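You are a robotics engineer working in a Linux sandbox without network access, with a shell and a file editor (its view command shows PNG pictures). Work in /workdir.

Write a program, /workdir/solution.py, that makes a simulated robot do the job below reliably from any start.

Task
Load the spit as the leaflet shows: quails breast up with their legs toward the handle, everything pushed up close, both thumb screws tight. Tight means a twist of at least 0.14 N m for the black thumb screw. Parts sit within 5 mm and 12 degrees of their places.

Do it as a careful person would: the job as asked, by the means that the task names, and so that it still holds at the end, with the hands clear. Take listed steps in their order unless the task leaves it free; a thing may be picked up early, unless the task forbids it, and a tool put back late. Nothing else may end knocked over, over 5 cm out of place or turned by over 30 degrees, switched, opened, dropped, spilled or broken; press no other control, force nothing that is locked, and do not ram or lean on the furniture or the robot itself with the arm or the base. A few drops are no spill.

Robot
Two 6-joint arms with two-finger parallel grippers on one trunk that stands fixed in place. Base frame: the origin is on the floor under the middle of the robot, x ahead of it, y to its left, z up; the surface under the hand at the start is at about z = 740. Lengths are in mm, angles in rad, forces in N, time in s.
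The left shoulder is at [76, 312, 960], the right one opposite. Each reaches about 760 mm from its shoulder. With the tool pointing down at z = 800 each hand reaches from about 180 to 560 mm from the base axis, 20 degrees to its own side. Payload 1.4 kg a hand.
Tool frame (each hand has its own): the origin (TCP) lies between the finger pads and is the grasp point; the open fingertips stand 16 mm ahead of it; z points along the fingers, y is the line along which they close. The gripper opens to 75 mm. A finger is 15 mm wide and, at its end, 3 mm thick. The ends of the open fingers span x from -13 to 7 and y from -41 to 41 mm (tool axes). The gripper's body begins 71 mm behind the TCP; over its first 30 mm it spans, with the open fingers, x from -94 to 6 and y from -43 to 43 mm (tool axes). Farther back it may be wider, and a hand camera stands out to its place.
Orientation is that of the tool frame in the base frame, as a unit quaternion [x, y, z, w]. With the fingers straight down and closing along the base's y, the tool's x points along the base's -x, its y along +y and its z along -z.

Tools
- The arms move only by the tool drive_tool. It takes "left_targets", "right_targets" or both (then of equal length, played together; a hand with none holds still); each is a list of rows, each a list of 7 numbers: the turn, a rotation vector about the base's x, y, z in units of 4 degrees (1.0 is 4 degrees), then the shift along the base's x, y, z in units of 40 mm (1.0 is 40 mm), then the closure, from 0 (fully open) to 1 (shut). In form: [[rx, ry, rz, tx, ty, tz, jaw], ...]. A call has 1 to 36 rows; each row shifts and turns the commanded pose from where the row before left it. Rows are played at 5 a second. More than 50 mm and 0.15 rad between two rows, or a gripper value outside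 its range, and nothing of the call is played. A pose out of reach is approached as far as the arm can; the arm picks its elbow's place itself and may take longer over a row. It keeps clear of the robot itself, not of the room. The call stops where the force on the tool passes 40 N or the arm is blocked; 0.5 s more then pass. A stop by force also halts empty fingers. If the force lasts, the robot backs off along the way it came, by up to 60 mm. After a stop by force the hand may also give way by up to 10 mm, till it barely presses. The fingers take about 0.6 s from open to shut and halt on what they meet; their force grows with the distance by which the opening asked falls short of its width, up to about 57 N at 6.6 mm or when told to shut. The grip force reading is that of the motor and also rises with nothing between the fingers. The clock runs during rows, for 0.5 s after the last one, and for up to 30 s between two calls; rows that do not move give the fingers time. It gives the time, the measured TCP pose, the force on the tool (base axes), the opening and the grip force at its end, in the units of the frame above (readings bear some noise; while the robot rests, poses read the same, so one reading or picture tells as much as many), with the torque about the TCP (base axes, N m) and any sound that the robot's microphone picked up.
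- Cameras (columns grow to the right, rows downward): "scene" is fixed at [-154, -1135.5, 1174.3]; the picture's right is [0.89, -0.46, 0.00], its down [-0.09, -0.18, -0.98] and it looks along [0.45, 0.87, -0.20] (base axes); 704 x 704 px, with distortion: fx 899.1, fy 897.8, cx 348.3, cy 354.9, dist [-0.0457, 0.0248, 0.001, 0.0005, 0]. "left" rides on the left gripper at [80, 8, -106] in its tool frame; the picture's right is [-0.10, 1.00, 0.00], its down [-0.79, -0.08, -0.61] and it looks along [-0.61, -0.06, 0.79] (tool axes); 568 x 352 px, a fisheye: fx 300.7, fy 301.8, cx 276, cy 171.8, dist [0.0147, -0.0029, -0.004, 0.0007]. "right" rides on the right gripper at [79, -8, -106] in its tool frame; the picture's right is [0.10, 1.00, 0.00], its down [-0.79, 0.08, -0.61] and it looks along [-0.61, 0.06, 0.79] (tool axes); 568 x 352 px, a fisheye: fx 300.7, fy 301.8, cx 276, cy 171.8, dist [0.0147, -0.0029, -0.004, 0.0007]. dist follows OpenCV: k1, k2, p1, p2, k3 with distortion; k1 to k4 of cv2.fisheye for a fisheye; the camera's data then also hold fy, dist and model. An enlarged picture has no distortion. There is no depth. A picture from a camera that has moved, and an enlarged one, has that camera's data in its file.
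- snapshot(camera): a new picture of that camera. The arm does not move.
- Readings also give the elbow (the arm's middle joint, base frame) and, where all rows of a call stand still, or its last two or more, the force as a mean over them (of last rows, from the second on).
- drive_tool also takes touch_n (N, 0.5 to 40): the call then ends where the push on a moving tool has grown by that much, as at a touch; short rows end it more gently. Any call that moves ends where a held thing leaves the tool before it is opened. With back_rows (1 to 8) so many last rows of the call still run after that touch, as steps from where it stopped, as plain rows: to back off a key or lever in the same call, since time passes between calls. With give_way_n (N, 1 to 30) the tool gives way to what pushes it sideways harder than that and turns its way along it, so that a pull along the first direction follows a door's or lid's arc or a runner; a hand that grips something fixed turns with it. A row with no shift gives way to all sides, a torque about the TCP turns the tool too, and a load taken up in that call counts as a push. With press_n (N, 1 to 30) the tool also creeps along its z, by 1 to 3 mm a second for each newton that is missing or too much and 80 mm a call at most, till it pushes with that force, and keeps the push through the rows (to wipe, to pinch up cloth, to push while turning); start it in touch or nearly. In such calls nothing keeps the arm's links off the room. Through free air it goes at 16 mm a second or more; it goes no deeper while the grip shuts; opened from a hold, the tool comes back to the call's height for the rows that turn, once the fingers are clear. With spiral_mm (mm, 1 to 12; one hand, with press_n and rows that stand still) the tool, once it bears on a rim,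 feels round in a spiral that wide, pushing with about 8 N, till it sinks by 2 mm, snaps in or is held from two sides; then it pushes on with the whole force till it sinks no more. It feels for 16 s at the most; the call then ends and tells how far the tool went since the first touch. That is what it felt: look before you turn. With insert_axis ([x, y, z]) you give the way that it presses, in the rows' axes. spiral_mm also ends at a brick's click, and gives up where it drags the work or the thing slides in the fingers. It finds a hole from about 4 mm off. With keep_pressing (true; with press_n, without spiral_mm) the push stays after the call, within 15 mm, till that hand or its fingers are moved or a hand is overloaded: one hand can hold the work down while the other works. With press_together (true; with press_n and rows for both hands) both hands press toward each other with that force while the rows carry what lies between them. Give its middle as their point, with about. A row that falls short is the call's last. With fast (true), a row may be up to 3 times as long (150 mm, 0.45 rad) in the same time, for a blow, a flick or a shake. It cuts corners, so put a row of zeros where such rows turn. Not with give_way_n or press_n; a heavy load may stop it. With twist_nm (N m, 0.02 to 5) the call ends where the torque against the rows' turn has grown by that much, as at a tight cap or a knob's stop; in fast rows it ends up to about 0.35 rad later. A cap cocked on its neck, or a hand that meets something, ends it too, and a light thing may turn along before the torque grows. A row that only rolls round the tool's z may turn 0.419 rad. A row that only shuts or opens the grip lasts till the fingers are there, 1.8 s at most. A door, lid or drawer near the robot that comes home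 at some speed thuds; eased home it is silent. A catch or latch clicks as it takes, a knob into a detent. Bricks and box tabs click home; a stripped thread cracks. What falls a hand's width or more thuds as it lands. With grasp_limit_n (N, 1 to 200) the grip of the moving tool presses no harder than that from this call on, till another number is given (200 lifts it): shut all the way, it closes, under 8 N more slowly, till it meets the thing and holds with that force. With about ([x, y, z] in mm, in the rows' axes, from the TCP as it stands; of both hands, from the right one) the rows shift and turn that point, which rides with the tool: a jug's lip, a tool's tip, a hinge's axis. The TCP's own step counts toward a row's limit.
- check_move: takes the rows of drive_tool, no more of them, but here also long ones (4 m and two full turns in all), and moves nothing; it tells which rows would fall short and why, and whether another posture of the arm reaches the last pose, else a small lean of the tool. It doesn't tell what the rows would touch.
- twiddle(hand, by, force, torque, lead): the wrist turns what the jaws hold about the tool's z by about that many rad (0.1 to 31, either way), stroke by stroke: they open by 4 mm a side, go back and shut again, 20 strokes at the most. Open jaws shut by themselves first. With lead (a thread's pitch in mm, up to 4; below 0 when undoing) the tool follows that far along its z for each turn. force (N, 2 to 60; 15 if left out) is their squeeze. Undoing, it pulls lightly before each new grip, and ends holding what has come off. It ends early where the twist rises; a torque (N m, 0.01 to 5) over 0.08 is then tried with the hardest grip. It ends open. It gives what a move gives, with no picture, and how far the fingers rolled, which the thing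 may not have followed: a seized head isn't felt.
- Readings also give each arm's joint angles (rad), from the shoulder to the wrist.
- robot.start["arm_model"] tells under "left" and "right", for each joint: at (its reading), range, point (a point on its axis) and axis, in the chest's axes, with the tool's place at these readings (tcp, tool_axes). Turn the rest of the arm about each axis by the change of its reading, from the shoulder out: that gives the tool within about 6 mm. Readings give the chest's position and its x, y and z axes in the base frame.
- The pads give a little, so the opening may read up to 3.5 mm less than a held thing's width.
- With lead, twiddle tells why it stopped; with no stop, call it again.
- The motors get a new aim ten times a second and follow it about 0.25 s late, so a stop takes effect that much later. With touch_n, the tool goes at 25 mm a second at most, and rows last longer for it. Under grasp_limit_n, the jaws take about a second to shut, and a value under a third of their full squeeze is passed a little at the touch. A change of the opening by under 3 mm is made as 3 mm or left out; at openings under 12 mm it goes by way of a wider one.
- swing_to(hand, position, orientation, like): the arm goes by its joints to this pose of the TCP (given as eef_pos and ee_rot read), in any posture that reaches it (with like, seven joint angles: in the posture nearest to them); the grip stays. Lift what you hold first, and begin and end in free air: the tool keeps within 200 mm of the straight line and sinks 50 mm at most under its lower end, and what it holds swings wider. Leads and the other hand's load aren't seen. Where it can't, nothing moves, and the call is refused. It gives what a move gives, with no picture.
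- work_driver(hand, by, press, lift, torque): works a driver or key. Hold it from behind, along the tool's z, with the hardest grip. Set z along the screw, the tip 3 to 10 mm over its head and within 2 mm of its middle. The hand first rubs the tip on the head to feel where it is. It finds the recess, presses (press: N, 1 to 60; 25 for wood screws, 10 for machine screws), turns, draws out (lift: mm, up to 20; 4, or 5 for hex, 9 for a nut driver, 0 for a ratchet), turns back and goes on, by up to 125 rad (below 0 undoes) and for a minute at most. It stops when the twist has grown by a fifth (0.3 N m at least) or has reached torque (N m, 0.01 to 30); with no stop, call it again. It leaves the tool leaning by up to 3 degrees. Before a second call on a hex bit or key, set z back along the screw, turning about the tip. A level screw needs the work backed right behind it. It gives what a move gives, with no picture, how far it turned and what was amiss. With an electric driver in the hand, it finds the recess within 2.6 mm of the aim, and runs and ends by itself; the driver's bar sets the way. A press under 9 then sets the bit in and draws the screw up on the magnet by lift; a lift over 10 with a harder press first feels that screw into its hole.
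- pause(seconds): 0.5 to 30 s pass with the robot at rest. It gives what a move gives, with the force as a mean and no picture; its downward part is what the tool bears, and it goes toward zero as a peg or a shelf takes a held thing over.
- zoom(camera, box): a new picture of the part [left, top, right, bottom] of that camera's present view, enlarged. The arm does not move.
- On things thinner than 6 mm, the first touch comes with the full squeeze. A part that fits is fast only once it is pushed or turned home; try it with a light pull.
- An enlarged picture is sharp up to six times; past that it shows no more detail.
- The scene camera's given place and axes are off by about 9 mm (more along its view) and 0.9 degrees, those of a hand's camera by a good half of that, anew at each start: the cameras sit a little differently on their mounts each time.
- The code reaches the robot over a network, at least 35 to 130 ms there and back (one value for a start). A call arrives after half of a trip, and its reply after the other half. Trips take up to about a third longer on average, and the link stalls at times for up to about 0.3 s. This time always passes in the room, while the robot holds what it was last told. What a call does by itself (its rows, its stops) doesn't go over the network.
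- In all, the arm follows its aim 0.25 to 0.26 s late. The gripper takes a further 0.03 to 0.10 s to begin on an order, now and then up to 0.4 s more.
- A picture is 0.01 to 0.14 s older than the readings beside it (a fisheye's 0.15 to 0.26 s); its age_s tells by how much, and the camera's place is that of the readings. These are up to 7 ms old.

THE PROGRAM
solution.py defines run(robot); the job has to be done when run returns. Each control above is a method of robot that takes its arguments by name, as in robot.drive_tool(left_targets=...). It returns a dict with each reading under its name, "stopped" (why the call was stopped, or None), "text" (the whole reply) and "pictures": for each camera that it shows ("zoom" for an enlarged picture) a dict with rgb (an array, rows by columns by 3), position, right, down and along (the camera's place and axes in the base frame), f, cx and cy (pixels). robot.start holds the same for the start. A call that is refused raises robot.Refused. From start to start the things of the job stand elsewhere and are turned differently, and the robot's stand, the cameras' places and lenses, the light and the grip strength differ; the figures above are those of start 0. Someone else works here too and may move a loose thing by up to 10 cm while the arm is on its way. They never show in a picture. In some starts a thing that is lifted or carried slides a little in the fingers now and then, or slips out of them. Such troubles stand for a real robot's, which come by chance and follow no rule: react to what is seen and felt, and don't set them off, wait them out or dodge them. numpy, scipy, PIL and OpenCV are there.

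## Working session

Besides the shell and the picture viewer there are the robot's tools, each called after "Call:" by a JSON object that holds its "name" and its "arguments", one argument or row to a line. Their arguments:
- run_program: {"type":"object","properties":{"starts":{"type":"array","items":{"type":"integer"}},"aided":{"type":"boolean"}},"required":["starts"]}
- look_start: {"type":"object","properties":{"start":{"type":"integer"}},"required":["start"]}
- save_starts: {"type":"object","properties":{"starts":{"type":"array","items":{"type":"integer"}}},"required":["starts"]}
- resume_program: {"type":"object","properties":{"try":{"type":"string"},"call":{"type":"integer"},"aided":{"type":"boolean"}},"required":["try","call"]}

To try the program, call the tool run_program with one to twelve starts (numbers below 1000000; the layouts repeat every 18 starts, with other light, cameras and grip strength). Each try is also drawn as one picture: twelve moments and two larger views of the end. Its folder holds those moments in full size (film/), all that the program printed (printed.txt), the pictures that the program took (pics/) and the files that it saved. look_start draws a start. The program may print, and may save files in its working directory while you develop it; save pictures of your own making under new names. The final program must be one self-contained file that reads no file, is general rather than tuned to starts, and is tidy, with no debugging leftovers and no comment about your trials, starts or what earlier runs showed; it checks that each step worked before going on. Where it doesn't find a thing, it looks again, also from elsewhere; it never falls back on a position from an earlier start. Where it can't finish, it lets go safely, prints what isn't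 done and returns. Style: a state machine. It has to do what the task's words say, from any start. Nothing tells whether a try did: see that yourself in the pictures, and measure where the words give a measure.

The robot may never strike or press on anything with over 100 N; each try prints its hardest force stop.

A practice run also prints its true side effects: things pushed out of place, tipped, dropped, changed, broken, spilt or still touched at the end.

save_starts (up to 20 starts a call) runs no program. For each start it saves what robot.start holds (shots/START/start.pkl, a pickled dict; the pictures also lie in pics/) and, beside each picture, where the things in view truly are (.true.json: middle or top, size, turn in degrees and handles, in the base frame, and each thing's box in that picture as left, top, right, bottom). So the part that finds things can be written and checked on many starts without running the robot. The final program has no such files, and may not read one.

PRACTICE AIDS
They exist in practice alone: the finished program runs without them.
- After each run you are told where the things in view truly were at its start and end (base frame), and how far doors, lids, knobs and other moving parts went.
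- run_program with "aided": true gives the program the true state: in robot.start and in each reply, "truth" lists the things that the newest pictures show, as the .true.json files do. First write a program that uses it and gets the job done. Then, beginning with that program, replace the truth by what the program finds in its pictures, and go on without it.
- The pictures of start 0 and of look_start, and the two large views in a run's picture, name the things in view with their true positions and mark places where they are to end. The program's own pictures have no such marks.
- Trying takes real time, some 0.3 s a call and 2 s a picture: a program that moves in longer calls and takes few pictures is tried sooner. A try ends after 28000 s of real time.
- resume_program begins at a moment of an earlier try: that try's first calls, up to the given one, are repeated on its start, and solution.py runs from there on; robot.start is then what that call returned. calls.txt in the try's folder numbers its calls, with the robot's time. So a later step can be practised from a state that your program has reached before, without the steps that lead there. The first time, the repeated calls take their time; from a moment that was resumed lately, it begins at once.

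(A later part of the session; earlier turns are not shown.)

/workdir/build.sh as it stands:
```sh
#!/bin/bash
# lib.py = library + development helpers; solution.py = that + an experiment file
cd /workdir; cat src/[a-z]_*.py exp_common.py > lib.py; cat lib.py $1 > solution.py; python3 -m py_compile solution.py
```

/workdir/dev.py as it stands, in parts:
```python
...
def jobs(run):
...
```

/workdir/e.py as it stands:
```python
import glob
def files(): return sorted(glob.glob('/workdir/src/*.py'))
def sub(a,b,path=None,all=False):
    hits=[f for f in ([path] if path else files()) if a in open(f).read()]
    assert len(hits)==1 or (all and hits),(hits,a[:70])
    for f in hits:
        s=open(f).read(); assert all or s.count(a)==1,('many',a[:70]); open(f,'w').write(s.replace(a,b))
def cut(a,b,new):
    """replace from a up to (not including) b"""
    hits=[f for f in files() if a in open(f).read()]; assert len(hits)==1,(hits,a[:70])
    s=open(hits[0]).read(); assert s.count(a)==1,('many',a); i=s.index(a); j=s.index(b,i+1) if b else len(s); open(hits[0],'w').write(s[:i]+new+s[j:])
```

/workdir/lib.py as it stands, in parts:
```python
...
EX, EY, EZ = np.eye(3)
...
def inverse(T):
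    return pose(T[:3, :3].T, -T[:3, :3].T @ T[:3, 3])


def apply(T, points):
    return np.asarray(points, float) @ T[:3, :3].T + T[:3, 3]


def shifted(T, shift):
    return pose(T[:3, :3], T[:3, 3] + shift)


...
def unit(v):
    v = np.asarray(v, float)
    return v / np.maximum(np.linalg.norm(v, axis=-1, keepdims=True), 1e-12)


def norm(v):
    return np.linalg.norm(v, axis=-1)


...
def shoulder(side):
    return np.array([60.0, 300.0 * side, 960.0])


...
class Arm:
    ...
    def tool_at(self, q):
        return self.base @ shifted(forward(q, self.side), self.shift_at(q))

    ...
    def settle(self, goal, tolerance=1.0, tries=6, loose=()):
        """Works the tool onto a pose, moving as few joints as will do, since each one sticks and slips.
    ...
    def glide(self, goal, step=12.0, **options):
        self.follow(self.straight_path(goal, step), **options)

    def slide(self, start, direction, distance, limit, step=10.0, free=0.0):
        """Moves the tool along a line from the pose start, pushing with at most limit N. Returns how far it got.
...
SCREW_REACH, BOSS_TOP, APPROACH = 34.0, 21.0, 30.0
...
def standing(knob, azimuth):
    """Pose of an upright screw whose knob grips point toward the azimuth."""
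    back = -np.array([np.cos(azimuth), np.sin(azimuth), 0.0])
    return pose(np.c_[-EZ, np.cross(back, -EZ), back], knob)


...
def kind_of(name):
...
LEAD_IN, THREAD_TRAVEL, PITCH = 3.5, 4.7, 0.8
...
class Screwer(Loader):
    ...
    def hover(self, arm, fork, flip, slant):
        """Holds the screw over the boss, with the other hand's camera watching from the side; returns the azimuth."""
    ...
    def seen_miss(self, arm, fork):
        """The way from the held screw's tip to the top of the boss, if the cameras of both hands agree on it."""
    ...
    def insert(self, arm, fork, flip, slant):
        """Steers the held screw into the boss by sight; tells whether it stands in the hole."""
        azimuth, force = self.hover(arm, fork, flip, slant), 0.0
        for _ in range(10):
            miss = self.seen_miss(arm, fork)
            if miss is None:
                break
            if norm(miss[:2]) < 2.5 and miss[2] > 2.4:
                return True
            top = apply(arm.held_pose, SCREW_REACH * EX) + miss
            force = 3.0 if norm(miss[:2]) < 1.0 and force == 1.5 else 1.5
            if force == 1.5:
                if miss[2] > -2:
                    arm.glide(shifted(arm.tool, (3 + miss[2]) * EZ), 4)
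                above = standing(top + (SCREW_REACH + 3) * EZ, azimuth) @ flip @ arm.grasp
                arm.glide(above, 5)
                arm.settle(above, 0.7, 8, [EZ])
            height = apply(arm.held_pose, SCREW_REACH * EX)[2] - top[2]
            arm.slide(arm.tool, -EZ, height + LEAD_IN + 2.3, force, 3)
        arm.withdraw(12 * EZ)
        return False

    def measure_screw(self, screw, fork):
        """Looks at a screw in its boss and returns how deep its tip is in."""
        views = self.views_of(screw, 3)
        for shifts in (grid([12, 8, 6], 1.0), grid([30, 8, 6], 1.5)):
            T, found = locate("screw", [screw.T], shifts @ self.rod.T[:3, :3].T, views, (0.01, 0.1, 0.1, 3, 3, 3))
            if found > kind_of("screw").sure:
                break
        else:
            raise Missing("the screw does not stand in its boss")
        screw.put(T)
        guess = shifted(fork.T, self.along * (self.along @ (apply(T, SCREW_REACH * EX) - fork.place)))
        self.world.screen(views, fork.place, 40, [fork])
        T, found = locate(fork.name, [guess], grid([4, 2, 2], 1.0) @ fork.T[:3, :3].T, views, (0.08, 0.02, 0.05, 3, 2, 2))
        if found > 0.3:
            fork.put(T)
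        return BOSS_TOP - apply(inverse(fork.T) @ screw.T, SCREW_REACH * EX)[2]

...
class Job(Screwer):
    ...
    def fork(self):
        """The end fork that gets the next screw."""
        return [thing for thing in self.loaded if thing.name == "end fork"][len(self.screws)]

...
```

```bash
cd /workdir && ./S 052 28 1184 3000 190 "stroke\|measure_screw\|seen_miss\|genexpr" | head -90
```

```text
1276 STATE fetch screw
1283   observe screw 0.63 [372.8 14.9 753.5] y29.7 r[0.0 -0.6 -0.0] d[0.1 0.3 1.8] TRUE [388, 18, 753] y-60 t90
1287   last_look screw 0.91 [374.5 14.6 753.0] y30.0 r[-0.1 0.5 0.3] d[1.3 -1.1 -0.5] TRUE [388, 18, 753] y-60 t90
1294   took left screw 23.8 [-5.0 0.0 9.8] x[51.1 0.0 26.0] z[26.0 0.0 -51.1]
1297   check_hold screw 0.72 [370.2 17.4 773.8] y28.8 r[-0.0 1.5 -1.0] d[-2.5 -0.5 0.5] TRUE [386, 22, 773] y-59 t90
1298 STATE set_screw screw
1298   azimuth (np.float64(0.2805726829863396), np.float64(-0.5890486225480862))
1302   check_hold screw 0.66 [532.9 204.0 886.5] y169.3 r[0.0 -0.1 0.2] d[-0.0 -0.1 -0.5] TRUE [536, 205, 875] y133 t1
1304   MISS [5.1 -0.2 -14.0] tip [532.3 204.1 852.5] lines [46.0 -31.3 -13.7] [32.2 35.4 -31.5] 23.8 TRUE [536, 205, 875] y133 t1
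1319   slide left 5.3/10.9 r[-0.1 -0.6 0.0] d[1.3 -0.1 0.7] 23.8
1321   check_hold screw 0.83 [539.0 204.1 873.6] y-39.7 r[0.1 1.6 0.5] d[-0.5 -0.1 -0.4] TRUE [541, 203, 861] y132 t1
1322   MISS [-1.1 2.7 -0.2] tip [540.2 203.1 839.6] lines [46.0 -33.4 -7.3] [32.2 35.4 -31.5] 23.8 TRUE [541, 203, 861] y132 t1
1332   settle miss 1.9 r[0.3 -0.3 0.5] d[1.4 -0.4 2.5] insert
1339   slide left 9.5/11.3 r[-0.1 0.1 0.1] d[-0.5 0.0 0.4] 23.8
1341   check_hold screw 0.70 [540.4 205.3 869.8] y-18.2 r[-0.0 0.5 0.2] d[-0.1 0.0 -0.3] TRUE [541, 204, 857] y133 t2
1342   MISS [-0.7 0.7 3.6] tip [540.7 205.2 835.8] lines [46.0 -33.2 -8.3] [32.2 35.4 -31.5] 23.8 TRUE [541, 204, 857] y133 t2
1342   let_go screw [35.1 2.1 49.4] x[0.0 0.5 -57.3] z[-31.0 -48.2 -0.4]
1346 STATE turn_screw screw
1358   sunk 4.0 [539.4 204.1 868.8] x[-0.6 0.4 -57.3] z[-47.9 31.4 0.7] [539.1 203.9 817.8] x[-0.7 -57.3 0.3] z[-0.3 0.3 57.3] TRUE [541, 205, 857] y133 t0
1358   swing left [-10.9 0.0 1.6] x[8.6 -0.0 56.7] z[56.7 0.0 -8.6] (np.float64(-5.301437602932776), np.float64(-8.050331174823844)) 0.4s
1456   settle miss 3.4 r[0.4 -0.8 0.4] d[2.8 -0.4 3.7] turn_knob
1458 !! drive_tool {'stopped': 'stopped in row 26 (left hand): the torque grew by the amount asked'}
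1466 !! drive_tool {'stopped': 'stopped in row 16 (left hand): the torque grew by the amount asked'}
1479   sunk 8.9 [538.7 205.2 866.5] x[-2.4 -0.1 -57.2] z[-47.9 31.4 2.0] [539.2 205.7 820.4] x[-3.1 -57.2 0.1] z[-1.1 0.2 57.3] TRUE [540, 204, 852] y129 t0
1480 STATE close_up screw
1488   on rod handle [431.4 -0.1 -0.1] x[57.3 -0.9 -1.0] z[1.0 -0.4 57.3] roll 0 TRUE [540, -190, 819] y-91 t1
1489 STATE fetch screw
1496   observe screw 0.80 [362.5 114.7 754.0] y-74.9 r[-0.0 -0.4 0.3] d[-0.3 0.5 1.5] TRUE [368, 100, 749] y-112 t70
1496   transfer left c0.5 [0.2 -0.8 9.7] x[-56.3 0.9 -10.9] z[10.9 4.6 -56.1] to [400.0 10.0 752.3] x[28.7 -49.6 0.0] z[0.0 0.0 57.3] 0.3s
1500   last_look screw 0.73 [362.8 117.4 752.9] y-74.4 r[-0.0 -0.1 0.5] d[-1.9 0.9 -1.9] TRUE [368, 100, 749] y-112 t70
1506   took left screw 24.1 [0.2 -0.8 9.7] x[-56.3 0.9 -10.9] z[10.9 4.6 -56.1]
1512   slide left 9.3/9.0 r[-0.0 -0.0 -0.1] d[-0.3 0.2 0.0] 24.1
1512   let_go screw [231.1 -136.9 -70.9] x[49.4 29.0 -0.1] z[0.1 -0.0 57.3]
1522   observe screw 0.81 [406.2 12.9 751.7] y-58.5 r[0.0 -0.4 1.6] d[0.9 7.0 -0.6] TRUE [418, -1, 753] y32 t90
1527   last_look screw 0.90 [404.6 10.7 752.0] y-58.7 r[-0.1 0.0 -0.3] d[1.1 -2.4 0.2] TRUE [418, -1, 753] y32 t90
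1534   took right screw 24.5 [-5.0 0.0 9.8] x[51.1 0.0 26.0] z[26.0 0.0 -51.1]
1537   check_hold screw 0.72 [405.0 9.1 775.8] y-59.2 r[-0.1 0.5 -0.5] d[0.3 -0.1 -0.0] TRUE [415, -4, 774] y-151 t90
1538 STATE set_screw screw
1538   azimuth (np.float64(0.28289050005800254), np.float64(0.5890486225480862))
1542   check_hold screw 0.59 [537.0 -125.5 890.9] y-33.1 r[-0.0 0.2 0.3] d[-0.1 0.5 -0.1] TRUE [542, -126, 879] y-150 t1
1544   MISS [-3.2 -1.0 -17.5] tip [537.4 -125.7 856.9] lines [45.3 32.7 -12.7] [30.5 -45.5 -16.7] 24.5 TRUE [542, -126, 879] y-150 t1
1554   slide right 2.5/7.9 r[0.1 -0.3 0.1] d[1.9 0.8 0.5] 24.5
1556   check_hold screw 0.67 [536.1 -126.2 873.5] y17.3 r[-0.0 -0.2 0.1] d[0.0 -0.0 0.1] TRUE [540, -125, 861] y-150 t0
1557   MISS [-1.3 -2.2 0.3] tip [536.1 -126.1 839.5] lines [46.2 33.3 -5.9] [30.5 -45.5 -16.7] 24.5 TRUE [540, -125, 861] y-150 t0
1572   slide right 5.0/8.8 r[0.2 -0.6 0.0] d[1.7 0.5 0.7] 24.5
1574   check_hold screw 0.65 [536.9 -127.5 872.6] y1.2 r[-0.0 -0.1 -0.1] d[-0.0 0.0 0.0] TRUE [541, -125, 861] y-150 t1
1575   MISS [-2.4 -2.0 0.3] tip [537.3 -127.5 838.6] lines [46.0 33.8 -5.1] [30.5 -45.5 -16.7] 24.5 TRUE [541, -125, 861] y-150 t1
1587   slide right 7.9/9.3 r[0.0 -0.2 -0.1] d[0.7 -0.7 0.7] 24.5
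1589   check_hold screw 0.62 [535.6 -130.2 869.3] y16.5 r[-0.0 0.1 -0.1] d[0.0 0.1 -0.1] TRUE [539, -129, 857] y-150 t1
1590   MISS [-1.7 2.0 4.4] tip [535.8 -130.1 835.3] lines [45.7 34.3 -4.1] [30.5 -45.5 -16.7] 24.5 TRUE [539, -129, 857] y-150 t1
1600   settle miss 1.5 r[0.2 -0.4 -0.0] d[0.6 -1.1 -0.1] insert
1606   slide right 3.8/8.8 r[0.3 -0.4 -0.1] d[0.7 0.4 0.0] 24.5
1608   check_hold screw 0.57 [536.6 -128.5 872.6] y37.4 r[-0.0 1.0 -0.1] d[0.3 0.3 -1.1] TRUE [541, -126, 861] y-151 t5
1609   MISS [-1.8 -0.6 0.2] tip [537.5 -127.8 838.6] lines [45.9 33.9 -5.0] [30.5 -45.5 -16.7] 24.5 TRUE [541, -126, 861] y-151 t5
1624   slide right 2.1/7.6 r[0.2 -0.4 0.1] d[0.8 0.5 0.0] 24.5
1626   check_hold screw 0.69 [536.6 -128.0 872.6] y37.4 r[-0.0 1.1 -0.4] d[-0.1 -0.1 -0.0] TRUE [541, -127, 861] y-151 t3
1627   MISS [-2.4 -1.1 0.5] tip [537.3 -127.5 838.7] lines [45.9 33.6 -6.5] [30.5 -45.5 -16.7] 24.5 TRUE [541, -127, 861] y-151 t3
1637   settle miss 1.3 r[-0.1 0.5 0.1] d[-0.6 -0.7 -1.6] insert
1643   slide right 3.3/7.1 r[0.1 -0.4 0.1] d[1.3 0.5 0.4] 24.5
1645   check_hold screw 0.71 [535.6 -128.8 871.7] y55.8 r[-0.0 0.8 -0.3] d[-0.1 0.0 -0.0] TRUE [539, -128, 860] y-150 t2
1646   MISS [-0.1 0.7 1.3] tip [535.8 -128.4 837.7] lines [45.6 33.8 -7.5] [30.5 -45.5 -16.7] 24.5 TRUE [539, -128, 860] y-150 t2
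1652   slide right 1.6/4.5 r[0.1 -0.4 0.0] d[1.2 0.3 0.7] 24.5
1654   check_hold screw 0.67 [536.7 -128.3 871.1] y24.0 r[-0.0 0.6 0.5] d[-0.2 -0.1 -0.0] TRUE [541, -128, 859] y-150 t2
1655   MISS [-1.6 0.6 1.9] tip [537.7 -127.9 837.1] lines [45.6 34.0 -6.8] [30.5 -45.5 -16.7] 24.5 TRUE [541, -128, 859] y-150 t2
1673   slide right 6.0/10.4 r[-0.1 -0.4 0.0] d[0.5 -0.4 0.3] 24.5
1675   check_hold screw 0.70 [536.4 -127.2 872.1] y-29.8 r[0.0 0.3 0.1] d[-0.2 -0.2 -0.2] TRUE [540, -127, 860] y-151 t1
1676   MISS [-1.3 -0.1 1.0] tip [536.7 -127.3 838.1] lines [45.6 33.5 -8.9] [30.5 -45.5 -16.7] 24.5 TRUE [540, -127, 860] y-151 t1
1692   slide right 4.5/8.9 r[0.1 -0.5 -0.0] d[0.7 0.0 -0.0] 24.5
1694   check_hold screw 0.65 [535.9 -128.0 871.9] y-23.6 r[-0.0 0.1 0.1] d[-0.0 -0.0 -0.1] TRUE [539, -127, 860] y-151 t1
1695   MISS [0.1 0.7 0.8] tip [536.1 -128.1 837.9] lines [45.9 33.2 -8.8] [30.5 -45.5 -16.7] 24.5 TRUE [539, -127, 860] y-151 t1
1701   slide right 2.0/5.0 r[0.1 -0.3 -0.1] d[0.9 -0.8 -0.1] 24.5
1702   azimuth (np.float64(0.2615290863176107), np.float64(0.5890486225480862))
1707   check_hold screw 0.41 [527.7 -130.6 868.8] y-153.0 r[0.0 0.5 0.0] d[3.6 -0.3 -0.7] TRUE [535, -130, 857] y-161 t8
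1707   check_hold screw 0.45 [522.6 -134.3 870.0] y50.7 r[0.1 -17.3 -0.5] d[2.1 0.1 6.8] TRUE [535, -130, 857] y-161 t8
1709   MISS None tip [526.4 -131.3 834.8] lines [46.2 31.9 -11.4] [47.5 -19.8 -25.2] 24.1 TRUE [535, -130, 857] y-161 t8
1710   azimuth (np.float64(0.25635349244592814), np.float64(0.5890486225480862))
1712 !! drive_tool {'stopped': 'stopped in row 5 (right hand): the held thing left the tool'}
1713 STATE recover screw
1727   observe screw 0.14 [553.8 -128.2 780.1] y96.7 r[-0.0 0.6 -1.2] d[-6.1 10.3 -8.0] TRUE [540, -129, 857] y-166 t0
1727   not black [553.8 -128.2 780.1] TRUE [540, -129, 857] y-166 t0
1727   not black [559.2 -107.0 768.8] TRUE [540, -129, 857] y-166 t0
1727   not black [559.9 -107.5 765.7] TRUE [540, -129, 857] y-166 t0
1727   not black [557.8 -125.4 778.8] TRUE [540, -129, 857] y-166 t0
1727   not black [564.5 -129.5 781.9] TRUE [540, -129, 857] y-166 t0
1727 TROUBLE Missing the screw is not where it was 'recover', 'observe']
1742   not black [624.3 -190.2 769.5] TRUE [540, -129, 857] y-166 t0
1742   not black [624.1 -189.8 770.2] TRUE [540, -129, 857] y-166 t0
1742   identify 3 [620.0 -192.0] 1 0.32 screw [624.2 -182.5 763.2] x[31.2 48.0 0.0] z[-0.0 -0.0 57.3] TRUE [540, -129, 857] y-166 t0
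1742   not black [566.1 -243.7 748.3] TRUE [540, -129, 857] y-166 t0
1742   not black [566.1 -243.4 748.2] TRUE [540, -129, 857] y-166 t0
```

```bash
cd /workdir && cat > t60.py <<'E'
from dev import *
run,a,b=sys.argv[1],int(sys.argv[2]),int(sys.argv[3])
J=jobs(run); j=J[min(J)][0]
g=kind_of('screw').mounts
G=[m for m in g if abs(m.T[2,3]-9.8)<.1][0].T
for l in open(f'runs/{run}/lag.txt'):
    w=l.split(); c=int(w[0])
    if a<=c<=b:
        x=np.array(w[5:-2],float).reshape(-1,6); arm=j.arms[0 if w[1]=='1' else 1]
        T=arm.tool_at(x[5])@inverse(G); A=arm.tool_at(x[4])@inverse(G)
        f=lambda x:' '.join('%4.0f'%(1e3*a) for a in x)
        print(c,w[-2][:6].ljust(6),'tip',apply(T,SCREW_REACH*EX),'goal',apply(A,SCREW_REACH*EX),'step',f(x[1]-x[0]),'| err',f(x[5]-x[4]),'| strain',f(x[6]))
E
timeout 100 python3 t60.py 052_start28 1545 1702 | grep -B1 "slide" | grep -v "^--" | cut -c1-170; grep -n "SCREW =\|BOSS_TOP\b.*=\|END_FORK =" -A4 src/d_shapes.py | head -30
```

```text
1549 settle tip [ 532.5 -126.6  840.4] goal [ 532.5 -126.7  841.1] step   -2    2    0   -9    0    0 | err    0    2    0   -1    0    0 | strain    0    0    0    0    
1550 slide  tip [ 533.6 -126.3  839.8] goal [ 532.5 -126.6  837.4] step    0    5    0   -9    0    0 | err    0   -3   -4    3   -0    0 | strain    0    0    0    0    
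1551 slide  tip [ 532.9 -126.5  837.6] goal [ 532.5 -126.6  836.8] step    0    4    7  -12    0    0 | err    0   -1    2   -6   -0    0 | strain    0    5    4   14    
1552 slide  tip [ 533.9 -125.8  837.9] goal [ 532.4 -126.6  834.5] step    0    3    3  -14   -2    0 | err    0   -5    3  -11   -2    0 | strain    0    5    4   16    
1553 slide  tip [ 534.  -125.8  838. ] goal [ 532.4 -126.6  834.7] step    0    0   -8   16    3    0 | err    0   -4   -5    3   -2    0 | strain    0    9    7   27    
1554 slide  tip [ 534.5 -125.7  838.5] goal [ 534.  -125.8  838. ] step    0   -1   -4    5    0    0 | err    0    0   -4    5    0    0 | strain    0    0    0    0    
1566 settle tip [ 533.5 -127.6  841.8] goal [ 533.5 -127.6  841.8] step   -2   -1    0    0   -7   -5 | err    0    0    0    0   -1   -2 | strain    0    0    0    0    
1567 slide  tip [ 533.8 -127.7  839.4] goal [ 533.5 -127.7  838.7] step    0    8    0   -5    0   -2 | err    0   -1   -4    7    0   -2 | strain    0    0    0    0    
1568 slide  tip [ 534.1 -127.3  837.8] goal [ 533.5 -127.7  836.4] step    0    6    2  -10   -2    3 | err    0   -2   -5    6   -2   -2 | strain    0    1    0    2    
1569 slide  tip [ 535.1 -127.   837.8] goal [ 533.5 -127.7  834.8] step    2    3    1   -9    3    0 | err   -0   -3   -6    4   -2   -2 | strain    0    2    2    6    
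1570 slide  tip [ 535.8 -127.2  837.6] goal [ 533.5 -127.7  834.7] step    0    2    4  -12    2    0 | err   -0   -2   -2   -8   -0   -2 | strain    0    6    5   20    
1571 slide  tip [ 535.  -127.2  836.9] goal [ 533.5 -127.7  834.5] step   -2    0    2    1   -2    2 | err    0   -2    0   -7   -0    0 | strain    0    9    7   28    
1572 slide  tip [ 535.7 -127.1  837.6] goal [ 535.  -127.2  836.9] step    2    0   -2    0    2    0 | err   -0    0   -2    0    0    0 | strain    0    0    0    0    
1579 settle tip [ 533.2 -129.   841.4] goal [ 533.3 -129.   841.2] step   -2    0    0  -12    3   -2 | err   -2    0    0   -0   -6   -2 | strain    0    0    0    0    
1580 slide  tip [ 534.1 -129.3  840.4] goal [ 533.2 -129.   838.4] step    0    7    3  -12    2   -2 | err    0   -4   -1    0    2   -2 | strain    0    0    0    0    
1581 slide  tip [ 533.8 -129.7  839.1] goal [ 533.2 -129.   837.4] step   -2    3    0    0   -7    2 | err   -2   -4   -2    4   -2   -2 | strain    0    2    1    5    
1582 slide  tip [ 533.6 -129.7  838.2] goal [ 533.2 -129.1  836.1] step    6    2    0    0    3    0 | err   -2   -5   -4   10   -2   -2 | strain    0    3    3   10    
1583 slide  tip [ 533.6 -129.8  836.7] goal [ 533.2 -129.   835.2] step    1    4    5  -12    2    2 | err   -2   -4    0    1   -0   -1 | strain    0    5    4   16    
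1584 slide  tip [ 533.2 -130.7  833.3] goal [ 533.2 -129.1  833.7] step    0    7    2   -4    4    0 | err   -2   -1    1    3    4   -1 | strain    0    7    5   20    
1585 slide  tip [ 533.5 -130.1  833.9] goal [ 533.3 -129.1  832.1] step    0    0    0   -3   -6    0 | err   -2   -6   -1    6    1   -1 | strain    0    6    5   19    
1586 slide  tip [ 533.4 -130.1  833.5] goal [ 533.3 -129.1  832.1] step    0    1    0    0    0    0 | err   -2   -5   -1    6    1   -1 | strain    0    9    7   28    
1587 slide  tip [ 534.  -129.8  834.3] goal [ 533.4 -130.1  833.5] step    0   -1    0   -4   -1    0 | err    0    0    0   -4   -1    0 | strain    0    0    0    0    
1600 settle tip [ 533.3 -128.8  841.7] goal [ 532.6 -128.3  841.3] step    0    0    0   -2    2    0 | err    0    0    0   -2    2   -4 | strain    0    0    0    0    
1601 slide  tip [ 534.9 -128.   843.3] goal [ 533.3 -128.8  838.7] step    0    1    0  -11    0    6 | err    0   -7   -4    1    0    6 | strain    0    0    0    0    
1602 slide  tip [ 531.4 -128.9  838.9] goal [ 533.3 -128.8  840.2] step    0    2    3   14    0   -2 | err    0   -1    1    7    0    6 | strain    0    5    4   14    
1603 slide  tip [ 533.4 -128.4  838.5] goal [ 533.3 -128.8  835.9] step    0    7    6  -28    0   -2 | err    0   -6    2   -2    0    5 | strain    0    3    3   10    
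1604 slide  tip [ 533.4 -128.5  837.7] goal [ 533.3 -128.8  835.4] step    0    2    0   -1   -2    0 | err    0   -6    1   -1    0    5 | strain    0    8    6   24    
1605 slide  tip [ 534.2 -128.2  837.9] goal [ 533.3 -128.8  834.7] step    0    2    0   -6    2    0 | err    0   -6    0   -4    0    5 | strain    0    9    7   28    
1606 slide  tip [ 534.2 -128.2  837.9] goal [ 534.2 -128.2  837.9] step    0    0    0    0    0    0 | err    0    0    0    0    0    0 | strain    0    0    0    0    
1619 settle tip [ 532.5 -129.2  840. ] goal [ 532.6 -129.2  840. ] step    0    0   -3   11    0    0 | err    0    0   -3    6    0    0 | strain    0    0    0    0    
1620 slide  tip [ 533.  -129.1  838.3] goal [ 532.6 -129.2  837. ] step    0    6    0   -7    0    0 | err    0   -2   -4    7    0    0 | strain    0    0    0    0    
1621 slide  tip [ 533.3 -129.   838.2] goal [ 532.6 -129.2  835.2] step    0    1    5  -12    0    0 | err    0   -6   -1    2   -0    0 | strain    0    1    1    3    
1622 slide  tip [ 533.9 -128.8  838. ] goal [ 532.6 -129.2  835.2] step    0    2    0   -4    0    0 | err    0   -4   -1   -2   -0    0 | strain    0    6    5   17    
1623 slide  tip [ 533.6 -128.5  837.9] goal [ 532.6 -129.2  835. ] step    0    0    0    2   -2    0 | err    0   -5   -2   -1   -2    0 | strain    0    9    7   27    
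1624 slide  tip [ 533.6 -128.5  837.9] goal [ 533.6 -128.5  837.9] step    0    0    0    0    0    0 | err    0    0    0    0    0    0 | strain    0    0    0    0    
1637 settle tip [ 530.2 -130.4  839.8] goal [ 531.2 -129.7  840.9] step    0    0   -3   15    2   -5 | err    0    0   -3   12    0   -5 | strain    0    0    0    0    
1638 slide  tip [ 529.6 -130.5  838.5] goal [ 530.2 -130.4  836.8] step    0    2    1   -1    0    0 | err    0   -6   -3   12    0    0 | strain    0    0    0    0    
1639 slide  tip [ 531.5 -130.2  838.3] goal [ 530.2 -130.4  835.5] step    0    5    2  -16    0   -2 | err    0   -4   -3    2    0   -2 | strain    0    2    1    4    
1640 slide  tip [ 531.1 -129.6  837.3] goal [ 530.2 -130.4  835.3] step    2    2    2   -4    2    4 | err    2   -3   -1   -1    2   -1 | strain    0    6    5   18    
1641 slide  tip [ 530.7 -129.3  836.4] goal [ 530.2 -130.4  834.3] step   -7    2    0    0   -6    0 | err    2   -4   -2    3   -1   -1 | strain    0    8    6   23    
1642 slide  tip [ 531.5 -130.1  836.5] goal [ 530.2 -130.4  833.4] step   -2    1    0   -3    0    0 | err   -0   -5   -3    3   -1   -1 | strain    0    9    7   26    
1643 slide  tip [ 531.8 -129.8  836.9] goal [ 531.5 -130.1  836.5] step    0   -1    0   -2   -1   -2 | err    0    0    0   -2   -1    0 | strain    0    0    0    0    
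1647 slide  tip [ 532.9 -129.5  837.3] goal [ 531.8 -129.8  833.9] step    0    3    0   -7    0    0 | err    0   -6   -4    5    0    0 | strain    0    0    0    0    
1648 slide  tip [ 532.9 -129.6  837.3] goal [ 531.8 -129.8  834.3] step    2    0    0    0    1    2 | err   -0   -5   -3    4    0    0 | strain    0    9    7   27    
1649 slide  tip [ 532.6 -129.7  836.2] goal [ 531.8 -129.8  834.3] step    0    2    3   -5    0    0 | err   -0   -3   -1   -1    0    0 | strain    0   18   15   53    
1650 slide  tip [ 532.4 -129.7  835.2] goal [ 531.8 -129.8  833.1] step    0    2    2   -4    0    0 | err   -0   -4    0   -1    0    0 | strain    0   18   14   53    
1651 slide  tip [ 532.6 -129.6  835.4] goal [ 531.8 -129.8  832.4] step   -2    0    0   -1    0    0 | err    0   -6   -1    1    0    0 | strain    0   18   14   53    
1652 slide  tip [ 533.3 -129.5  836.1] goal [ 532.6 -129.6  835.4] step    2   -2   -2    1    0    0 | err   -0    0   -2    0    0    0 | strain    0    0    0    0    
1665 settle tip [ 531.3 -128.7  842.8] goal [ 531.3 -128.7  842.8] step    0    0    0    0    0    0 | err    0    0    0    0    0    1 | strain    0    0    0    0    
1666 slide  tip [ 531.3 -128.6  841.6] goal [ 531.3 -128.7  839.8] step    2    5    5  -12    0    0 | err    0   -5    1    1    0    0 | strain    0    0    0    0    
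1667 slide  tip [ 530.8 -128.8  839.1] goal [ 531.3 -128.7  838.6] step    0    5    4   -7    0    0 | err    0   -3    3   -1    0    0 | strain    0    2    1    5    
1668 slide  tip [ 530.6 -128.9  838.1] goal [ 531.3 -128.7  836.1] step    0    2    0    0    0    0 | err    0   -7   -1    9   -0    0 | strain    0    2    2    6    
1669 slide  tip [ 531.5 -128.6  838.1] goal [ 531.3 -128.7  835.2] step    0    2    3  -11    0    0 | err    0   -8    1    2   -0    0 | strain    0    4    3   11    
1670 slide  tip [ 531.8 -128.9  837.8] goal [ 531.3 -128.7  835.1] step   -2    1    0   -1    0   -5 | err    0   -7    1    1   -0   -5 | strain    0    9    7   24    
1671 slide  tip [ 531.6 -129.2  836.8] goal [ 531.3 -128.7  834.7] step    0    2    0    0    2    4 | err    0   -6    1    2    2   -4 | strain    0    9    7   26    
1672 slide  tip [ 531.6 -129.2  836.8] goal [ 531.3 -128.7  833.8] step    0    0    0    0   -3    0 | err    0   -8   -1    6    2   -4 | strain    0    9    7   26    
1673 slide  tip [ 532.  -129.1  837.2] goal [ 531.6 -129.2  836.8] step    2    0    0   -2    0    0 | err    0    0    0   -2    0    0 | strain    0    0    0    0    
1686 settle tip [ 530.3 -130.   841.3] goal [ 530.9 -129.8  841.9] step    0    0    0   -5    0    0 | err    0    0    0    3    0    0 | strain    0    0    0    0    
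1687 slide  tip [ 531.5 -129.6  840.3] goal [ 530.3 -130.   838.3] step    0    7    8  -23    0    0 | err    0   -3    4  -11    0    0 | strain    0    0    0    0    
1688 slide  tip [ 531.1 -129.7  838.8] goal [ 530.3 -130.   837.2] step    0    3    0    2    0    0 | err    0   -3    2   -6   -0    0 | strain    0    2    1    5    
1689 slide  tip [ 530.9 -129.8  837.9] goal [ 530.3 -130.   835.8] step    0    2    0    0    0    0 | err    0   -4    0   -1   -0    0 | strain    0    3    2    9    
1690 slide  tip [ 531.4 -129.7  837.6] goal [ 530.3 -130.   834.9] step    0    2    0   -5    0    0 | err    0   -5   -1   -1   -0    0 | strain    0    5    4   14    
1691 slide  tip [ 531.3 -129.9  836.9] goal [ 530.3 -130.   834.6] step    0    1    5   -9    3    0 | err    0   -5    3   -8    1    0 | strain    0    9    7   26    
1692 slide  tip [ 531.3 -129.9  836.9] goal [ 531.3 -129.9  836.9] step    0   -1    0    0   -1    0 | err    0    0    0    0    0    0 | strain    0    0    0    0    
1696 slide  tip [ 532.5 -129.6  837.2] goal [ 531.3 -129.9  833.8] step    0    3    0   -7    0    0 | err    0   -6   -4    5    0    0 | strain    0    0    0    0    
1697 slide  tip [ 532.5 -129.6  836.2] goal [ 531.3 -129.9  834.1] step    0    2    6  -12    1    0 | err    0   -3    2   -8    0    0 | strain    0    9    7   26    
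1698 slide  tip [ 532.5 -129.6  836.2] goal [ 531.3 -129.9  833.2] step    0    0    0    0   -1    0 | err    0   -6    1   -4    0    0 | strain    0   11    9   31    
1699 slide  tip [ 532.  -130.   834.8] goal [ 531.3 -129.9  833.2] step    2    2    1    0    3    2 | err   -0   -4    2   -4    2    2 | strain    0   18   15   52    
1700 slide  tip [ 531.8 -129.7  834.9] goal [ 531.3 -129.9  831.9] step   -2    0    0    0   -5   -3 | err    0   -7    0    1    0    2 | strain    0   18   14   52    
1701 slide  tip [ 532.5 -130.6  834.8] goal [ 531.8 -129.7  834.9] step   -2    1   -1    0    0   -2 | err   -2    1   -1    0    0   -2 | strain    0    0    0    0    
125:END_FORK = Shape([block((-11, -14, -11), (11, 14, 11)), upright(lathe([(11, 7), (21, 7)])),
126-                  tine(11, 46, 10.5), tine(11, 46, -10.5)],
127-                 hole_rims(11, 7) + [(upright(lathe([(21, 3.25)], 10))[0], EZ)])
128-DOUBLE_FORK = Shape([block((-7, -14, -11), (7, 14, 11))] +
129-                    [tine(7 * way, 42 * way, y) for way in (1, -1) for y in (10.5, -10.5)], hole_rims(7, 7))
130:SCREW = Shape([lathe([(-7, 12.3), (7, 12.3)], 24), lathe([(7, 5.5), (25, 5.5)], 16), lathe([(25, 2.5), (34, 2.5)], 10)])
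131-HANDLE = Shape([lathe([(-50, 14.4), (-34, 14.4)], 8), lathe([(-34, 14.1), (45, 14.1), (50, 11)], 8)],
132-               [(square(-50, 6.5, 6.5), -EX)], spacing=4)
133-SOCKET = Shape([], [(square(-50, 6.2, 6.2), -EX)], spacing=0.7)
134-QUAIL = Fleshy([lathe([(-47, 19), (-35, 27), (22, 27), (47, 13)], 10) + 5.5 * EZ], [
```

```bash
cd /workdir && cat > ed18.py <<'E'
from e import *
cut('''        azimuth, force = self.hover(arm, fork, flip, slant), 0.0
''','''    def measure_screw''','''        azimuth, pushes = self.hover(arm, fork, flip, slant), 0
        creep = 0.7 * unit((fork.place - shoulder(arm.side)) * [1, 1, 0])  # A hand that presses down creeps outward.
        for tries_left in range(10, -1, -1):
            miss = self.seen_miss(arm, fork)
            if miss is not None and norm(miss[:2]) < 5 and miss[2] > 2.4:
                return True
            if miss is None or not tries_left:
                break
            top = apply(arm.held_pose, SCREW_REACH * EX) + miss - creep
            if miss[2] > -2 and norm(miss[:2]) < (2.2 if miss[2] > 0.8 else 1.0) and pushes < 2:
                pushes += 1
                start = shifted(arm.tool, (0.7 * miss - creep) * [1, 1, 0])
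            else:
                if miss[2] > -2:
                    arm.slide(arm.tool, EZ, miss[2] + 3.5, 2.0)
                above = standing(top + (SCREW_REACH + 3) * EZ, azimuth) @ flip @ arm.grasp
                arm.glide(above, 5)
                arm.settle(above, 0.7, 8, [EZ])
                start, pushes = arm.tool, 0
            height = apply(arm.held_pose, SCREW_REACH * EX)[2] - top[2]
            arm.slide(start, -EZ, height + LEAD_IN + 2.3, 1.5 * (1 + pushes), 3)
        arm.slide(arm.tool, EZ, 14, 2.0)
        return False

''')
E
python3 ed18.py && ./build.sh exp9.py; grep -n "CHECK fetch" runs/050_start29/log.txt | sed -n '9,12p'; grep -n "STATE fetch screw" runs/050_start*/log.txt | awk -F: '!s[$1]++'
```

```text
640:1285 CHECK fetch (1s) call 1285 t 2099.2
700:1395 CHECK fetch (33s) call 1395 t 2284.2
793:1652 CHECK fetch (0s) call 1652 t 2577.5
867:1883 CHECK fetch (8s) call 1883 t 3055.1
runs/050_start20/log.txt:511:1123 STATE fetch screw
runs/050_start22/log.txt:584:1197 STATE fetch screw
runs/050_start23/log.txt:616:1311 STATE fetch screw
runs/050_start24/log.txt:533:1125 STATE fetch screw
runs/050_start26/log.txt:556:1184 STATE fetch screw
runs/050_start28/log.txt:578:1276 STATE fetch screw
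runs/050_start29/log.txt:701:1395 STATE fetch screw
runs/050_start30/log.txt:630:1333 STATE fetch screw
runs/050_start31/log.txt:545:1243 STATE fetch screw
runs/050_start34/log.txt:478:1094 STATE fetch screw
runs/050_start35/log.txt:598:1368 STATE fetch screw
runs/050_start45/log.txt:714:1690 STATE fetch screw
```

Call:
{"name": "resume_program", "arguments": {
  "try": "050_start28",
  "call": 1276,
  "aided": true
}}

```text
start 28: the program ran to its end; ended at 2957 s after 462 calls; force stops 0; side effects: none; picture: runs/053_start28/film.png
truly, at the start (base frame, mm): brass spit bearing middle [330.0, 211.0, 755.0], turned 144.0 degrees; end fork middle [598.0, 135.0, 756.0], turned -168.0 degrees; raw quail middle [384.0, -134.0, 771.0], turned -88.0 degrees; double fork middle [636.0, 327.0, 751.0], turned -69.0 degrees; raw quail middle [380.0, -260.0, 771.0], turned -97.0 degrees; double fork middle [592.0, -192.0, 751.0], turned -60.0 degrees; raw quail middle [376.0, -386.0, 771.0], turned -89.0 degrees; end fork middle [437.0, 176.0, 756.0], turned 129.0 degrees; wooden spit handle middle [476.0, 68.0, 753.0], turned 89.0 degrees; black thumb screw middle [580.0, 213.0, 753.0], turned 116.0 degrees; black thumb screw middle [368.0, 100.0, 749.0], turned -112.0 degrees; thumb screw holder middle [340.0, 315.0, 749.0], turned -90.0 degrees; steel quail tray middle [380.0, -259.0, 747.0], turned -92.0 degrees
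truly, at the end (base frame, mm): brass spit bearing middle [541.0, 228.0, 819.0], turned 90.0 degrees; end fork middle [541.0, -111.0, 824.0], turned 87.0 degrees; raw quail middle [541.0, -70.0, 824.0], turned -90.0 degrees; double fork middle [540.0, -16.0, 819.0], turned -90.0 degrees; raw quail middle [539.0, 146.0, 824.0], turned -91.0 degrees; double fork middle [539.0, 92.0, 819.0], turned -90.0 degrees; raw quail middle [539.0, 38.0, 824.0], turned -90.0 degrees; end fork middle [539.0, 187.0, 824.0], turned -93.0 degrees; wooden spit handle middle [539.0, -191.0, 819.0], turned -91.0 degrees; black thumb screw middle [540.0, 204.0, 852.0], turned 130.0 degrees; black thumb screw middle [540.0, -129.0, 852.0], turned 149.0 degrees; thumb screw holder middle [340.0, 315.0, 749.0], turned -90.0 degrees; steel quail tray middle [380.0, -259.0, 747.0], turned -92.0 degrees
loaded 9 screws 2
```

```bash
cd /workdir; ./S 053 28 1184 3000 190 "stroke\|measure_screw\|seen_miss\|genexpr\|check_hold" | head -70 | sed 's/ lines .*\] \(2[0-9]\.\)/ \1/'
```

```text
1276 STATE fetch screw
1283   observe screw 0.65 [372.9 14.6 753.1] y29.6 r[0.0 -0.5 -0.1] d[0.1 -0.0 1.4] TRUE [388, 18, 753] y-60 t90
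1287   last_look screw 0.90 [374.3 15.0 752.6] y30.0 r[-0.0 0.5 0.4] d[1.4 -0.3 -0.5] TRUE [388, 18, 753] y-60 t90
1292   took left screw 23.8 [-5.0 0.0 9.8] x[51.1 0.0 26.0] z[26.0 0.0 -51.1]
1296 STATE set_screw screw
1296   azimuth (np.float64(0.2864845371914419), np.float64(-0.5890486225480862))
1302   MISS [3.7 -0.5 -15.3] tip [535.5 205.4 854.3] 23.8 TRUE [537, 205, 876] y133 t0
1313   slide left 3.2/8.8 r[0.1 -0.6 -0.0] d[2.2 0.1 0.1] 23.8
1316   MISS [-2.6 -1.0 -0.2] tip [541.2 205.2 838.9] 23.8 TRUE [543, 206, 861] y133 t1
1318   slide left 2.5/3.3 r[-0.2 0.1 -0.2] d[-0.2 -0.2 0.0] 23.8
1330   slide left 4.6/9.0 r[0.1 -0.6 -0.0] d[1.1 -0.3 0.0] 23.8
1333   MISS [-0.0 1.1 0.9] tip [539.3 204.3 837.6] 23.8 TRUE [541, 204, 860] y133 t1
1338   slide left 1.5/4.9 r[0.0 -0.6 -0.1] d[2.3 -0.3 0.9] 23.8
1341   MISS [-1.6 0.9 1.2] tip [542.5 204.0 837.6] 23.8 TRUE [542, 204, 859] y133 t2
1346   slide left 3.3/4.6 r[-0.2 -0.1 0.0] d[0.2 -0.3 1.1] 23.8
1349   MISS [-1.2 1.0 3.2] tip [541.4 204.1 835.6] 23.8 TRUE [540, 204, 857] y133 t1
1349   let_go screw [35.4 1.0 49.1] x[1.2 3.5 -57.2] z[-31.5 -47.7 -3.6]
1353 STATE turn_screw screw
1365   sunk 4.7 [539.5 204.0 868.6] x[-0.2 0.5 -57.3] z[-47.6 32.0 0.4] [539.4 204.2 818.3] x[-1.1 -57.3 0.1] z[-0.1 0.1 57.3] TRUE [541, 205, 857] y133 t0
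1365   swing left [-10.9 0.0 1.6] x[8.6 -0.0 56.7] z[56.7 0.0 -8.6] (np.float64(-5.301437602932776), np.float64(-8.050331174823844)) 0.3s
1460 !! drive_tool {'stopped': 'stopped in row 26 (left hand): the torque grew by the amount asked'}
1480   sunk 8.9 [538.5 204.6 866.2] x[-2.4 0.3 -57.2] z[-47.5 32.0 2.2] [538.9 204.7 820.2] x[-3.5 -57.2 0.2] z[-1.0 0.2 57.3] TRUE [540, 204, 852] y130 t0
1481 STATE close_up screw
1489   on rod handle [431.3 -0.1 -0.2] x[57.3 -0.9 -0.9] z[0.9 -0.3 57.3] roll 0 TRUE [540, -190, 819] y-91 t1
1490 STATE fetch screw
1497   observe screw 0.71 [362.3 114.9 755.0] y-74.7 r[-0.0 -0.6 0.5] d[-0.9 0.3 2.4] TRUE [368, 100, 749] y-112 t70
1497   transfer left c0.4 [-0.4 0.1 7.3] x[-54.2 -0.3 -18.7] z[18.7 -0.7 -54.2] to [400.0 10.0 753.7] x[27.8 -48.1 -14.2] z[7.1 -12.3 55.5] 0.2s
1501   last_look screw 0.71 [362.2 114.9 754.2] y-74.4 r[0.1 0.0 0.2] d[0.3 -0.1 -0.8] TRUE [368, 100, 749] y-112 t70
1506   took left screw 23.8 [-0.4 0.1 7.3] x[-54.2 -0.3 -18.7] z[18.7 -0.7 -54.2]
1512   slide left 8.0/9.0 r[0.3 0.2 -0.1] d[-2.7 1.2 0.0] 23.8
1512   let_go screw [230.1 -139.4 -68.2] x[47.8 28.0 -14.6] z[12.6 7.4 55.4]
1522   observe screw 0.32 [385.6 6.7 757.7] y-44.7 r[-4.9 -0.4 14.5] d[-3.6 -12.5 2.8] TRUE [399, -5, 753] y-148 t90
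1527   last_look screw 0.87 [387.5 7.6 751.2] y-59.1 r[-0.1 0.0 -0.3] d[1.7 -2.1 0.1] TRUE [399, -5, 753] y-148 t90
1532   settle miss 3.1 r[0.1 -0.5 0.2] d[1.3 1.5 2.2] take
1534   took right screw 24.5 [-5.0 0.0 9.8] x[51.1 0.0 26.0] z[26.0 0.0 -51.1]
1538 STATE set_screw screw
1538   azimuth (np.float64(0.2826363700397515), np.float64(0.5890486225480862))
1544   MISS [0.0 0.3 -17.4] tip [535.4 -126.6 856.3] 24.5 TRUE [539, -128, 878] y152 t1
1553   settle miss 1.3 r[0.2 -0.4 -0.4] d[0.8 -0.2 -0.0] insert
1560   slide right 3.3/8.9 r[0.1 -0.4 0.0] d[1.0 0.3 -0.0] 24.5
1563   MISS [-0.8 -2.2 -0.1] tip [537.0 -126.5 838.7] 24.5 TRUE [540, -126, 861] y152 t1
1565   slide right 2.5/3.4 r[0.0 -0.0 0.0] d[0.1 0.0 0.0] 24.5
1574   slide right 3.7/7.9 r[0.1 -0.7 -0.0] d[1.6 0.2 1.2] 24.5
1577   MISS [-1.6 0.3 1.3] tip [537.0 -127.9 838.1] 24.5 TRUE [540, -128, 860] y152 t1
1582   slide right 1.1/4.5 r[0.2 -0.5 -0.1] d[1.1 -0.3 -0.0] 24.5
1585   MISS [-1.8 0.9 1.7] tip [537.4 -128.1 837.8] 24.5 TRUE [540, -128, 860] y152 t2
1590   slide right 3.0/4.1 r[-0.0 -0.2 -0.2] d[0.5 -1.4 0.4] 24.5
1593   MISS [-1.0 1.1 4.1] tip [536.1 -129.3 835.0] 24.5 TRUE [539, -129, 857] y151 t3
1593   let_go screw [369.9 -0.3 47.8] x[-0.5 1.5 -57.3] z[32.0 -47.5 -1.5]
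1597 STATE turn_screw screw
1610   sunk 4.8 [535.6 -128.0 867.6] x[-1.1 -0.5 -57.3] z[-47.8 -31.6 1.2] [534.5 -128.5 817.5] x[1.5 57.3 0.0] z[-0.5 -0.0 57.3] TRUE [540, -129, 857] y151 t0
1610   swing right [-9.7 0.0 5.3] x[27.5 -0.0 50.3] z[50.3 0.0 -27.5] (np.float64(-4.71238898038469), np.float64(-7.264933011426397)) 0.2s
1617   settle miss 1.5 r[-0.7 -0.3 -0.4] d[0.6 -0.0 -0.4] turn_knob
1630   settle miss 2.0 r[-0.3 0.8 0.0] d[-0.9 0.7 -4.0] turn_knob
1707 !! drive_tool {'stopped': 'stopped in row 25 (right hand): the torque grew by the amount asked'}
1714 !! drive_tool {'stopped': 'stopped in row 10 (right hand): the torque grew by the amount asked'}
1727   sunk 7.8 [535.0 -127.9 863.9] x[-0.2 -0.5 -57.3] z[-47.8 -31.6 0.4] [535.2 -127.5 816.7] x[2.8 57.2 0.2] z[-1.1 -0.2 57.3] TRUE [540, -129, 852] y149 t0
1728 STATE close_up screw
1734   on rod handle [431.5 0.1 -0.1] x[57.3 -1.6 -0.8] z[0.8 0.1 57.3] roll -0 TRUE [539, -191, 819] y-91 t1
1735 STATE fetch screw
1735 STATE finish screw
1738 SPENT 920 11.209511199 {'drive_tool': array([357.0, 827.3, 74511.3]), 'pause': array([45.0, 36.7, 20248.6]), 'zoom': array([47.0, 40.6, 0.0]), 'swing_to': array([13.0, 5.9, 2081.5])}
```

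```bash
cd /workdir && sed -i 's/creep = 0.7 \* unit/creep = 1.2 * unit/' src/l_screws.py && ./S 050 23 715 800 170 | head -40; echo; ./S 050 26 815 870 170; echo; ./S 050 26 1040 1085 170; echo; ./S 050 28 730 775 170
```

```text
 715   last_look quail 0.65 [343.3 -130.2 766.9] y-86.6 r[-0.1 0.1 0.7] d[-1.1 -0.2 -0.0] TRUE [346, -128, 771] y-87 t0
 718   took right quail 53.0 [-4.0 -0.6 6.9] x[-57.3 0.0 0.0] z[0.0 11.4 -56.2]
 721   check_hold quail 0.58 [340.0 -131.7 784.5] y-94.2 r[0.6 -0.5 -7.5] d[-1.3 2.4 -1.0] TRUE [341, -129, 790] y-93 t1
 722 STATE mount quail
 726   check_hold quail 0.60 [541.8 -266.2 811.8] y-89.2 r[1.0 -2.1 0.2] d[3.1 1.4 -5.2] TRUE [540, -262, 819] y-88 t0
 735   slide right 31.6/32.0 r[0.3 0.1 0.1] d[0.3 0.0 0.3] 52.3
 738   slide right 51.4/52.0 r[0.2 0.1 0.2] d[-2.4 -0.0 0.7] 52.3
 738 STATE advance quail
 741   slide right 170.4/170.7 r[0.4 0.5 -0.1] d[-2.4 -0.0 1.1] 52.3
 744   sight [245.9 -2.5 -1.3] x[57.3 -0.2 0.4] z[-0.5 -3.0 57.2] roll 3
 748   let_go quail [244.4 -0.6 -0.7] x[57.3 0.2 -0.8] z[0.8 -0.9 57.3]
 749     before TRUE [537, -1, 825] y-89 t1 rod [536.7 237.1 821.6] [538.8 -7.3 820.6]
 754     after TRUE [537, -1, 824] y-89 t0
 755 STATE inspect quail
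 762 TROUBLE Missing the quail is not seen on the rod 'inspect', 'measure_on_rod']
 763 STATE recover quail
 771   on rod quail [243.4 -2.4 -1.6] x[57.3 0.1 -0.0] z[0.0 -2.0 57.3] roll 2 TRUE [537, -1, 824] y-89 t0
 772 STATE inspect quail
 780 TROUBLE Missing the quail is not seen on the rod 'inspect', 'measure_on_rod']
 781 STATE recover quail
 788   on rod quail [242.8 -2.3 -1.8] x[57.3 0.2 0.2] z[-0.2 -2.4 57.3] roll 2 TRUE [537, -1, 824] y-89 t0
 789 STATE inspect quail
 796   on rod double fork [146.3 0.1 0.1] x[57.3 0.2 -0.1] z[0.1 3.7 57.2] roll -4 TRUE [541, 93, 819] y-90 t0
 796   on rod quail [241.8 -4.7 0.8] x[57.3 0.1 0.2] z[-0.2 -2.1 57.3] roll 2 TRUE [537, -1, 824] y-89 t0
 797 STATE change_hands quail
 797   best_reach left [4.0 -1.9 6.3] x[-57.3 0.0 0.0] z[0.0 36.9 -43.8] from 242 to 195 goal 195 0.2s

 815   took left double fork 13.2 [-0.0 13.9 19.3] x[-0.0 49.1 -29.5] z[0.0 -29.5 -49.1]
 815 STATE advance double fork
 817   slide left 34.1/34.9 r[-0.2 -0.5 0.0] d[0.1 0.0 2.0] 13.2
 823   slide left 22.0/19.0 r[0.7 -0.1 0.1] d[-0.0 -0.7 -1.8] 13.2
 823   let_go double fork [260.3 0.0 -1.8] x[-57.3 -0.9 -0.1] z[-0.1 -0.1 57.3]
 826 STATE push double fork
 826   best_reach left [13.7 -13.7 19.0] x[-0.0 -49.1 -29.5] z[-12.5 28.7 -48.0] from 269 to 246 goal 246 0.0s
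 837   slide left 22.8/22.7 r[-0.7 -0.8 0.0] d[3.5 -2.6 -0.7] 0.0
 839 STATE inspect double fork
 846 TROUBLE Missing the double fork is not seen on the rod 'inspect', 'measure_on_rod']
 847 STATE recover double fork
 853   on rod double fork [253.5 0.0 -0.1] x[-57.3 1.7 0.1] z[0.1 0.4 57.3] roll 0 TRUE [540, 85, 819] y89 t0
 854 STATE inspect double fork
 860   on rod quail [202.8 0.5 -1.8] x[57.3 -0.6 0.2] z[-0.2 1.7 57.3] roll -2 TRUE [541, 139, 824] y-91 t0
 860   on rod double fork [255.5 0.1 -0.1] x[-57.3 1.1 0.2] z[0.2 1.1 57.3] roll 1 TRUE [540, 85, 819] y89 t0
 861 STATE clear quail
 861 STATE fetch quail
 869   observe quail 0.76 [346.3 -38.8 766.7] y-82.1 r[-0.1 -0.4 -0.2] d[0.1 0.8 1.0] TRUE [350, -38, 771] y-81 t0
 869   observe quail 0.28 [348.6 -28.4 764.8] y92.7 r[0.1 -0.2 -5.2] d[10.1 -3.7 -1.9] TRUE [350, -38, 771] y-81 t0

1042   slide right 18.9/19.0 r[0.2 0.1 0.0] d[-0.0 -0.0 -0.8] 21.3
1042   let_go end fork [374.3 -0.1 -0.9] x[-57.3 2.1 -0.7] z[-0.7 0.1 57.3]
1045 STATE push end fork
1045   best_reach right [17.7 -13.7 19.0] x[-0.0 -49.1 -29.5] z[-12.5 28.7 -48.0] from 382 to 358 goal 358 0.0s
1057   slide right 23.4/24.3 r[-1.1 0.9 0.1] d[-3.7 -3.4 -3.1] 0.0
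1059 STATE inspect end fork
1067 TROUBLE Missing the end fork is not seen on the rod 'inspect', 'measure_on_rod']
1068 STATE recover end fork
1076   on rod end fork [368.5 -0.1 -0.1] x[-57.3 -0.6 0.1] z[0.1 -1.5 57.3] roll -1 TRUE [540, -10, 824] y89 t0
1077 STATE inspect end fork
1084   on rod quail [308.6 0.9 -1.4] x[57.3 -0.2 0.1] z[-0.1 -1.2 57.3] roll 1 TRUE [541, 31, 824] y-90 t0
1084   on rod end fork [365.6 -0.0 -0.1] x[-57.3 0.2 0.0] z[0.0 -2.2 57.3] roll -2 TRUE [540, -10, 824] y89 t0
1085 STATE clear handle
1085 STATE fetch handle

 734   slide left 23.2/19.0 r[0.5 -0.2 0.2] d[1.1 0.0 1.1] 12.9
 734   let_go double fork [149.6 1.2 1.2] x[-57.2 -4.0 -0.4] z[-0.4 -0.3 57.3]
 737 STATE push double fork
 737   best_reach left [13.7 -13.7 19.0] x[-0.0 -49.1 -29.5] z[-12.5 28.7 -48.0] from 157 to 138 goal 138 0.0s
 748   slide left 18.5/19.3 r[-0.5 -0.5 -0.1] d[2.3 -2.3 0.7] 0.0
 750 STATE inspect double fork
 757 TROUBLE Missing the double fork is not seen on the rod 'inspect', 'measure_on_rod']
 758 STATE recover double fork
 764   on rod double fork [145.7 0.0 -0.1] x[-57.3 1.2 0.4] z[0.4 0.9 57.3] roll 1 TRUE [540, 93, 819] y-91 t0
 765 STATE inspect double fork
 771   on rod quail [94.0 0.3 -0.7] x[57.3 -1.2 0.1] z[-0.1 -0.9 57.3] roll 1 TRUE [540, 147, 824] y-91 t0
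 771   on rod double fork [147.6 0.2 -0.1] x[-57.3 2.0 0.1] z[0.1 -0.3 57.3] roll -0 TRUE [540, 93, 819] y-91 t0
 772 STATE clear quail
 772 STATE fetch quail
```

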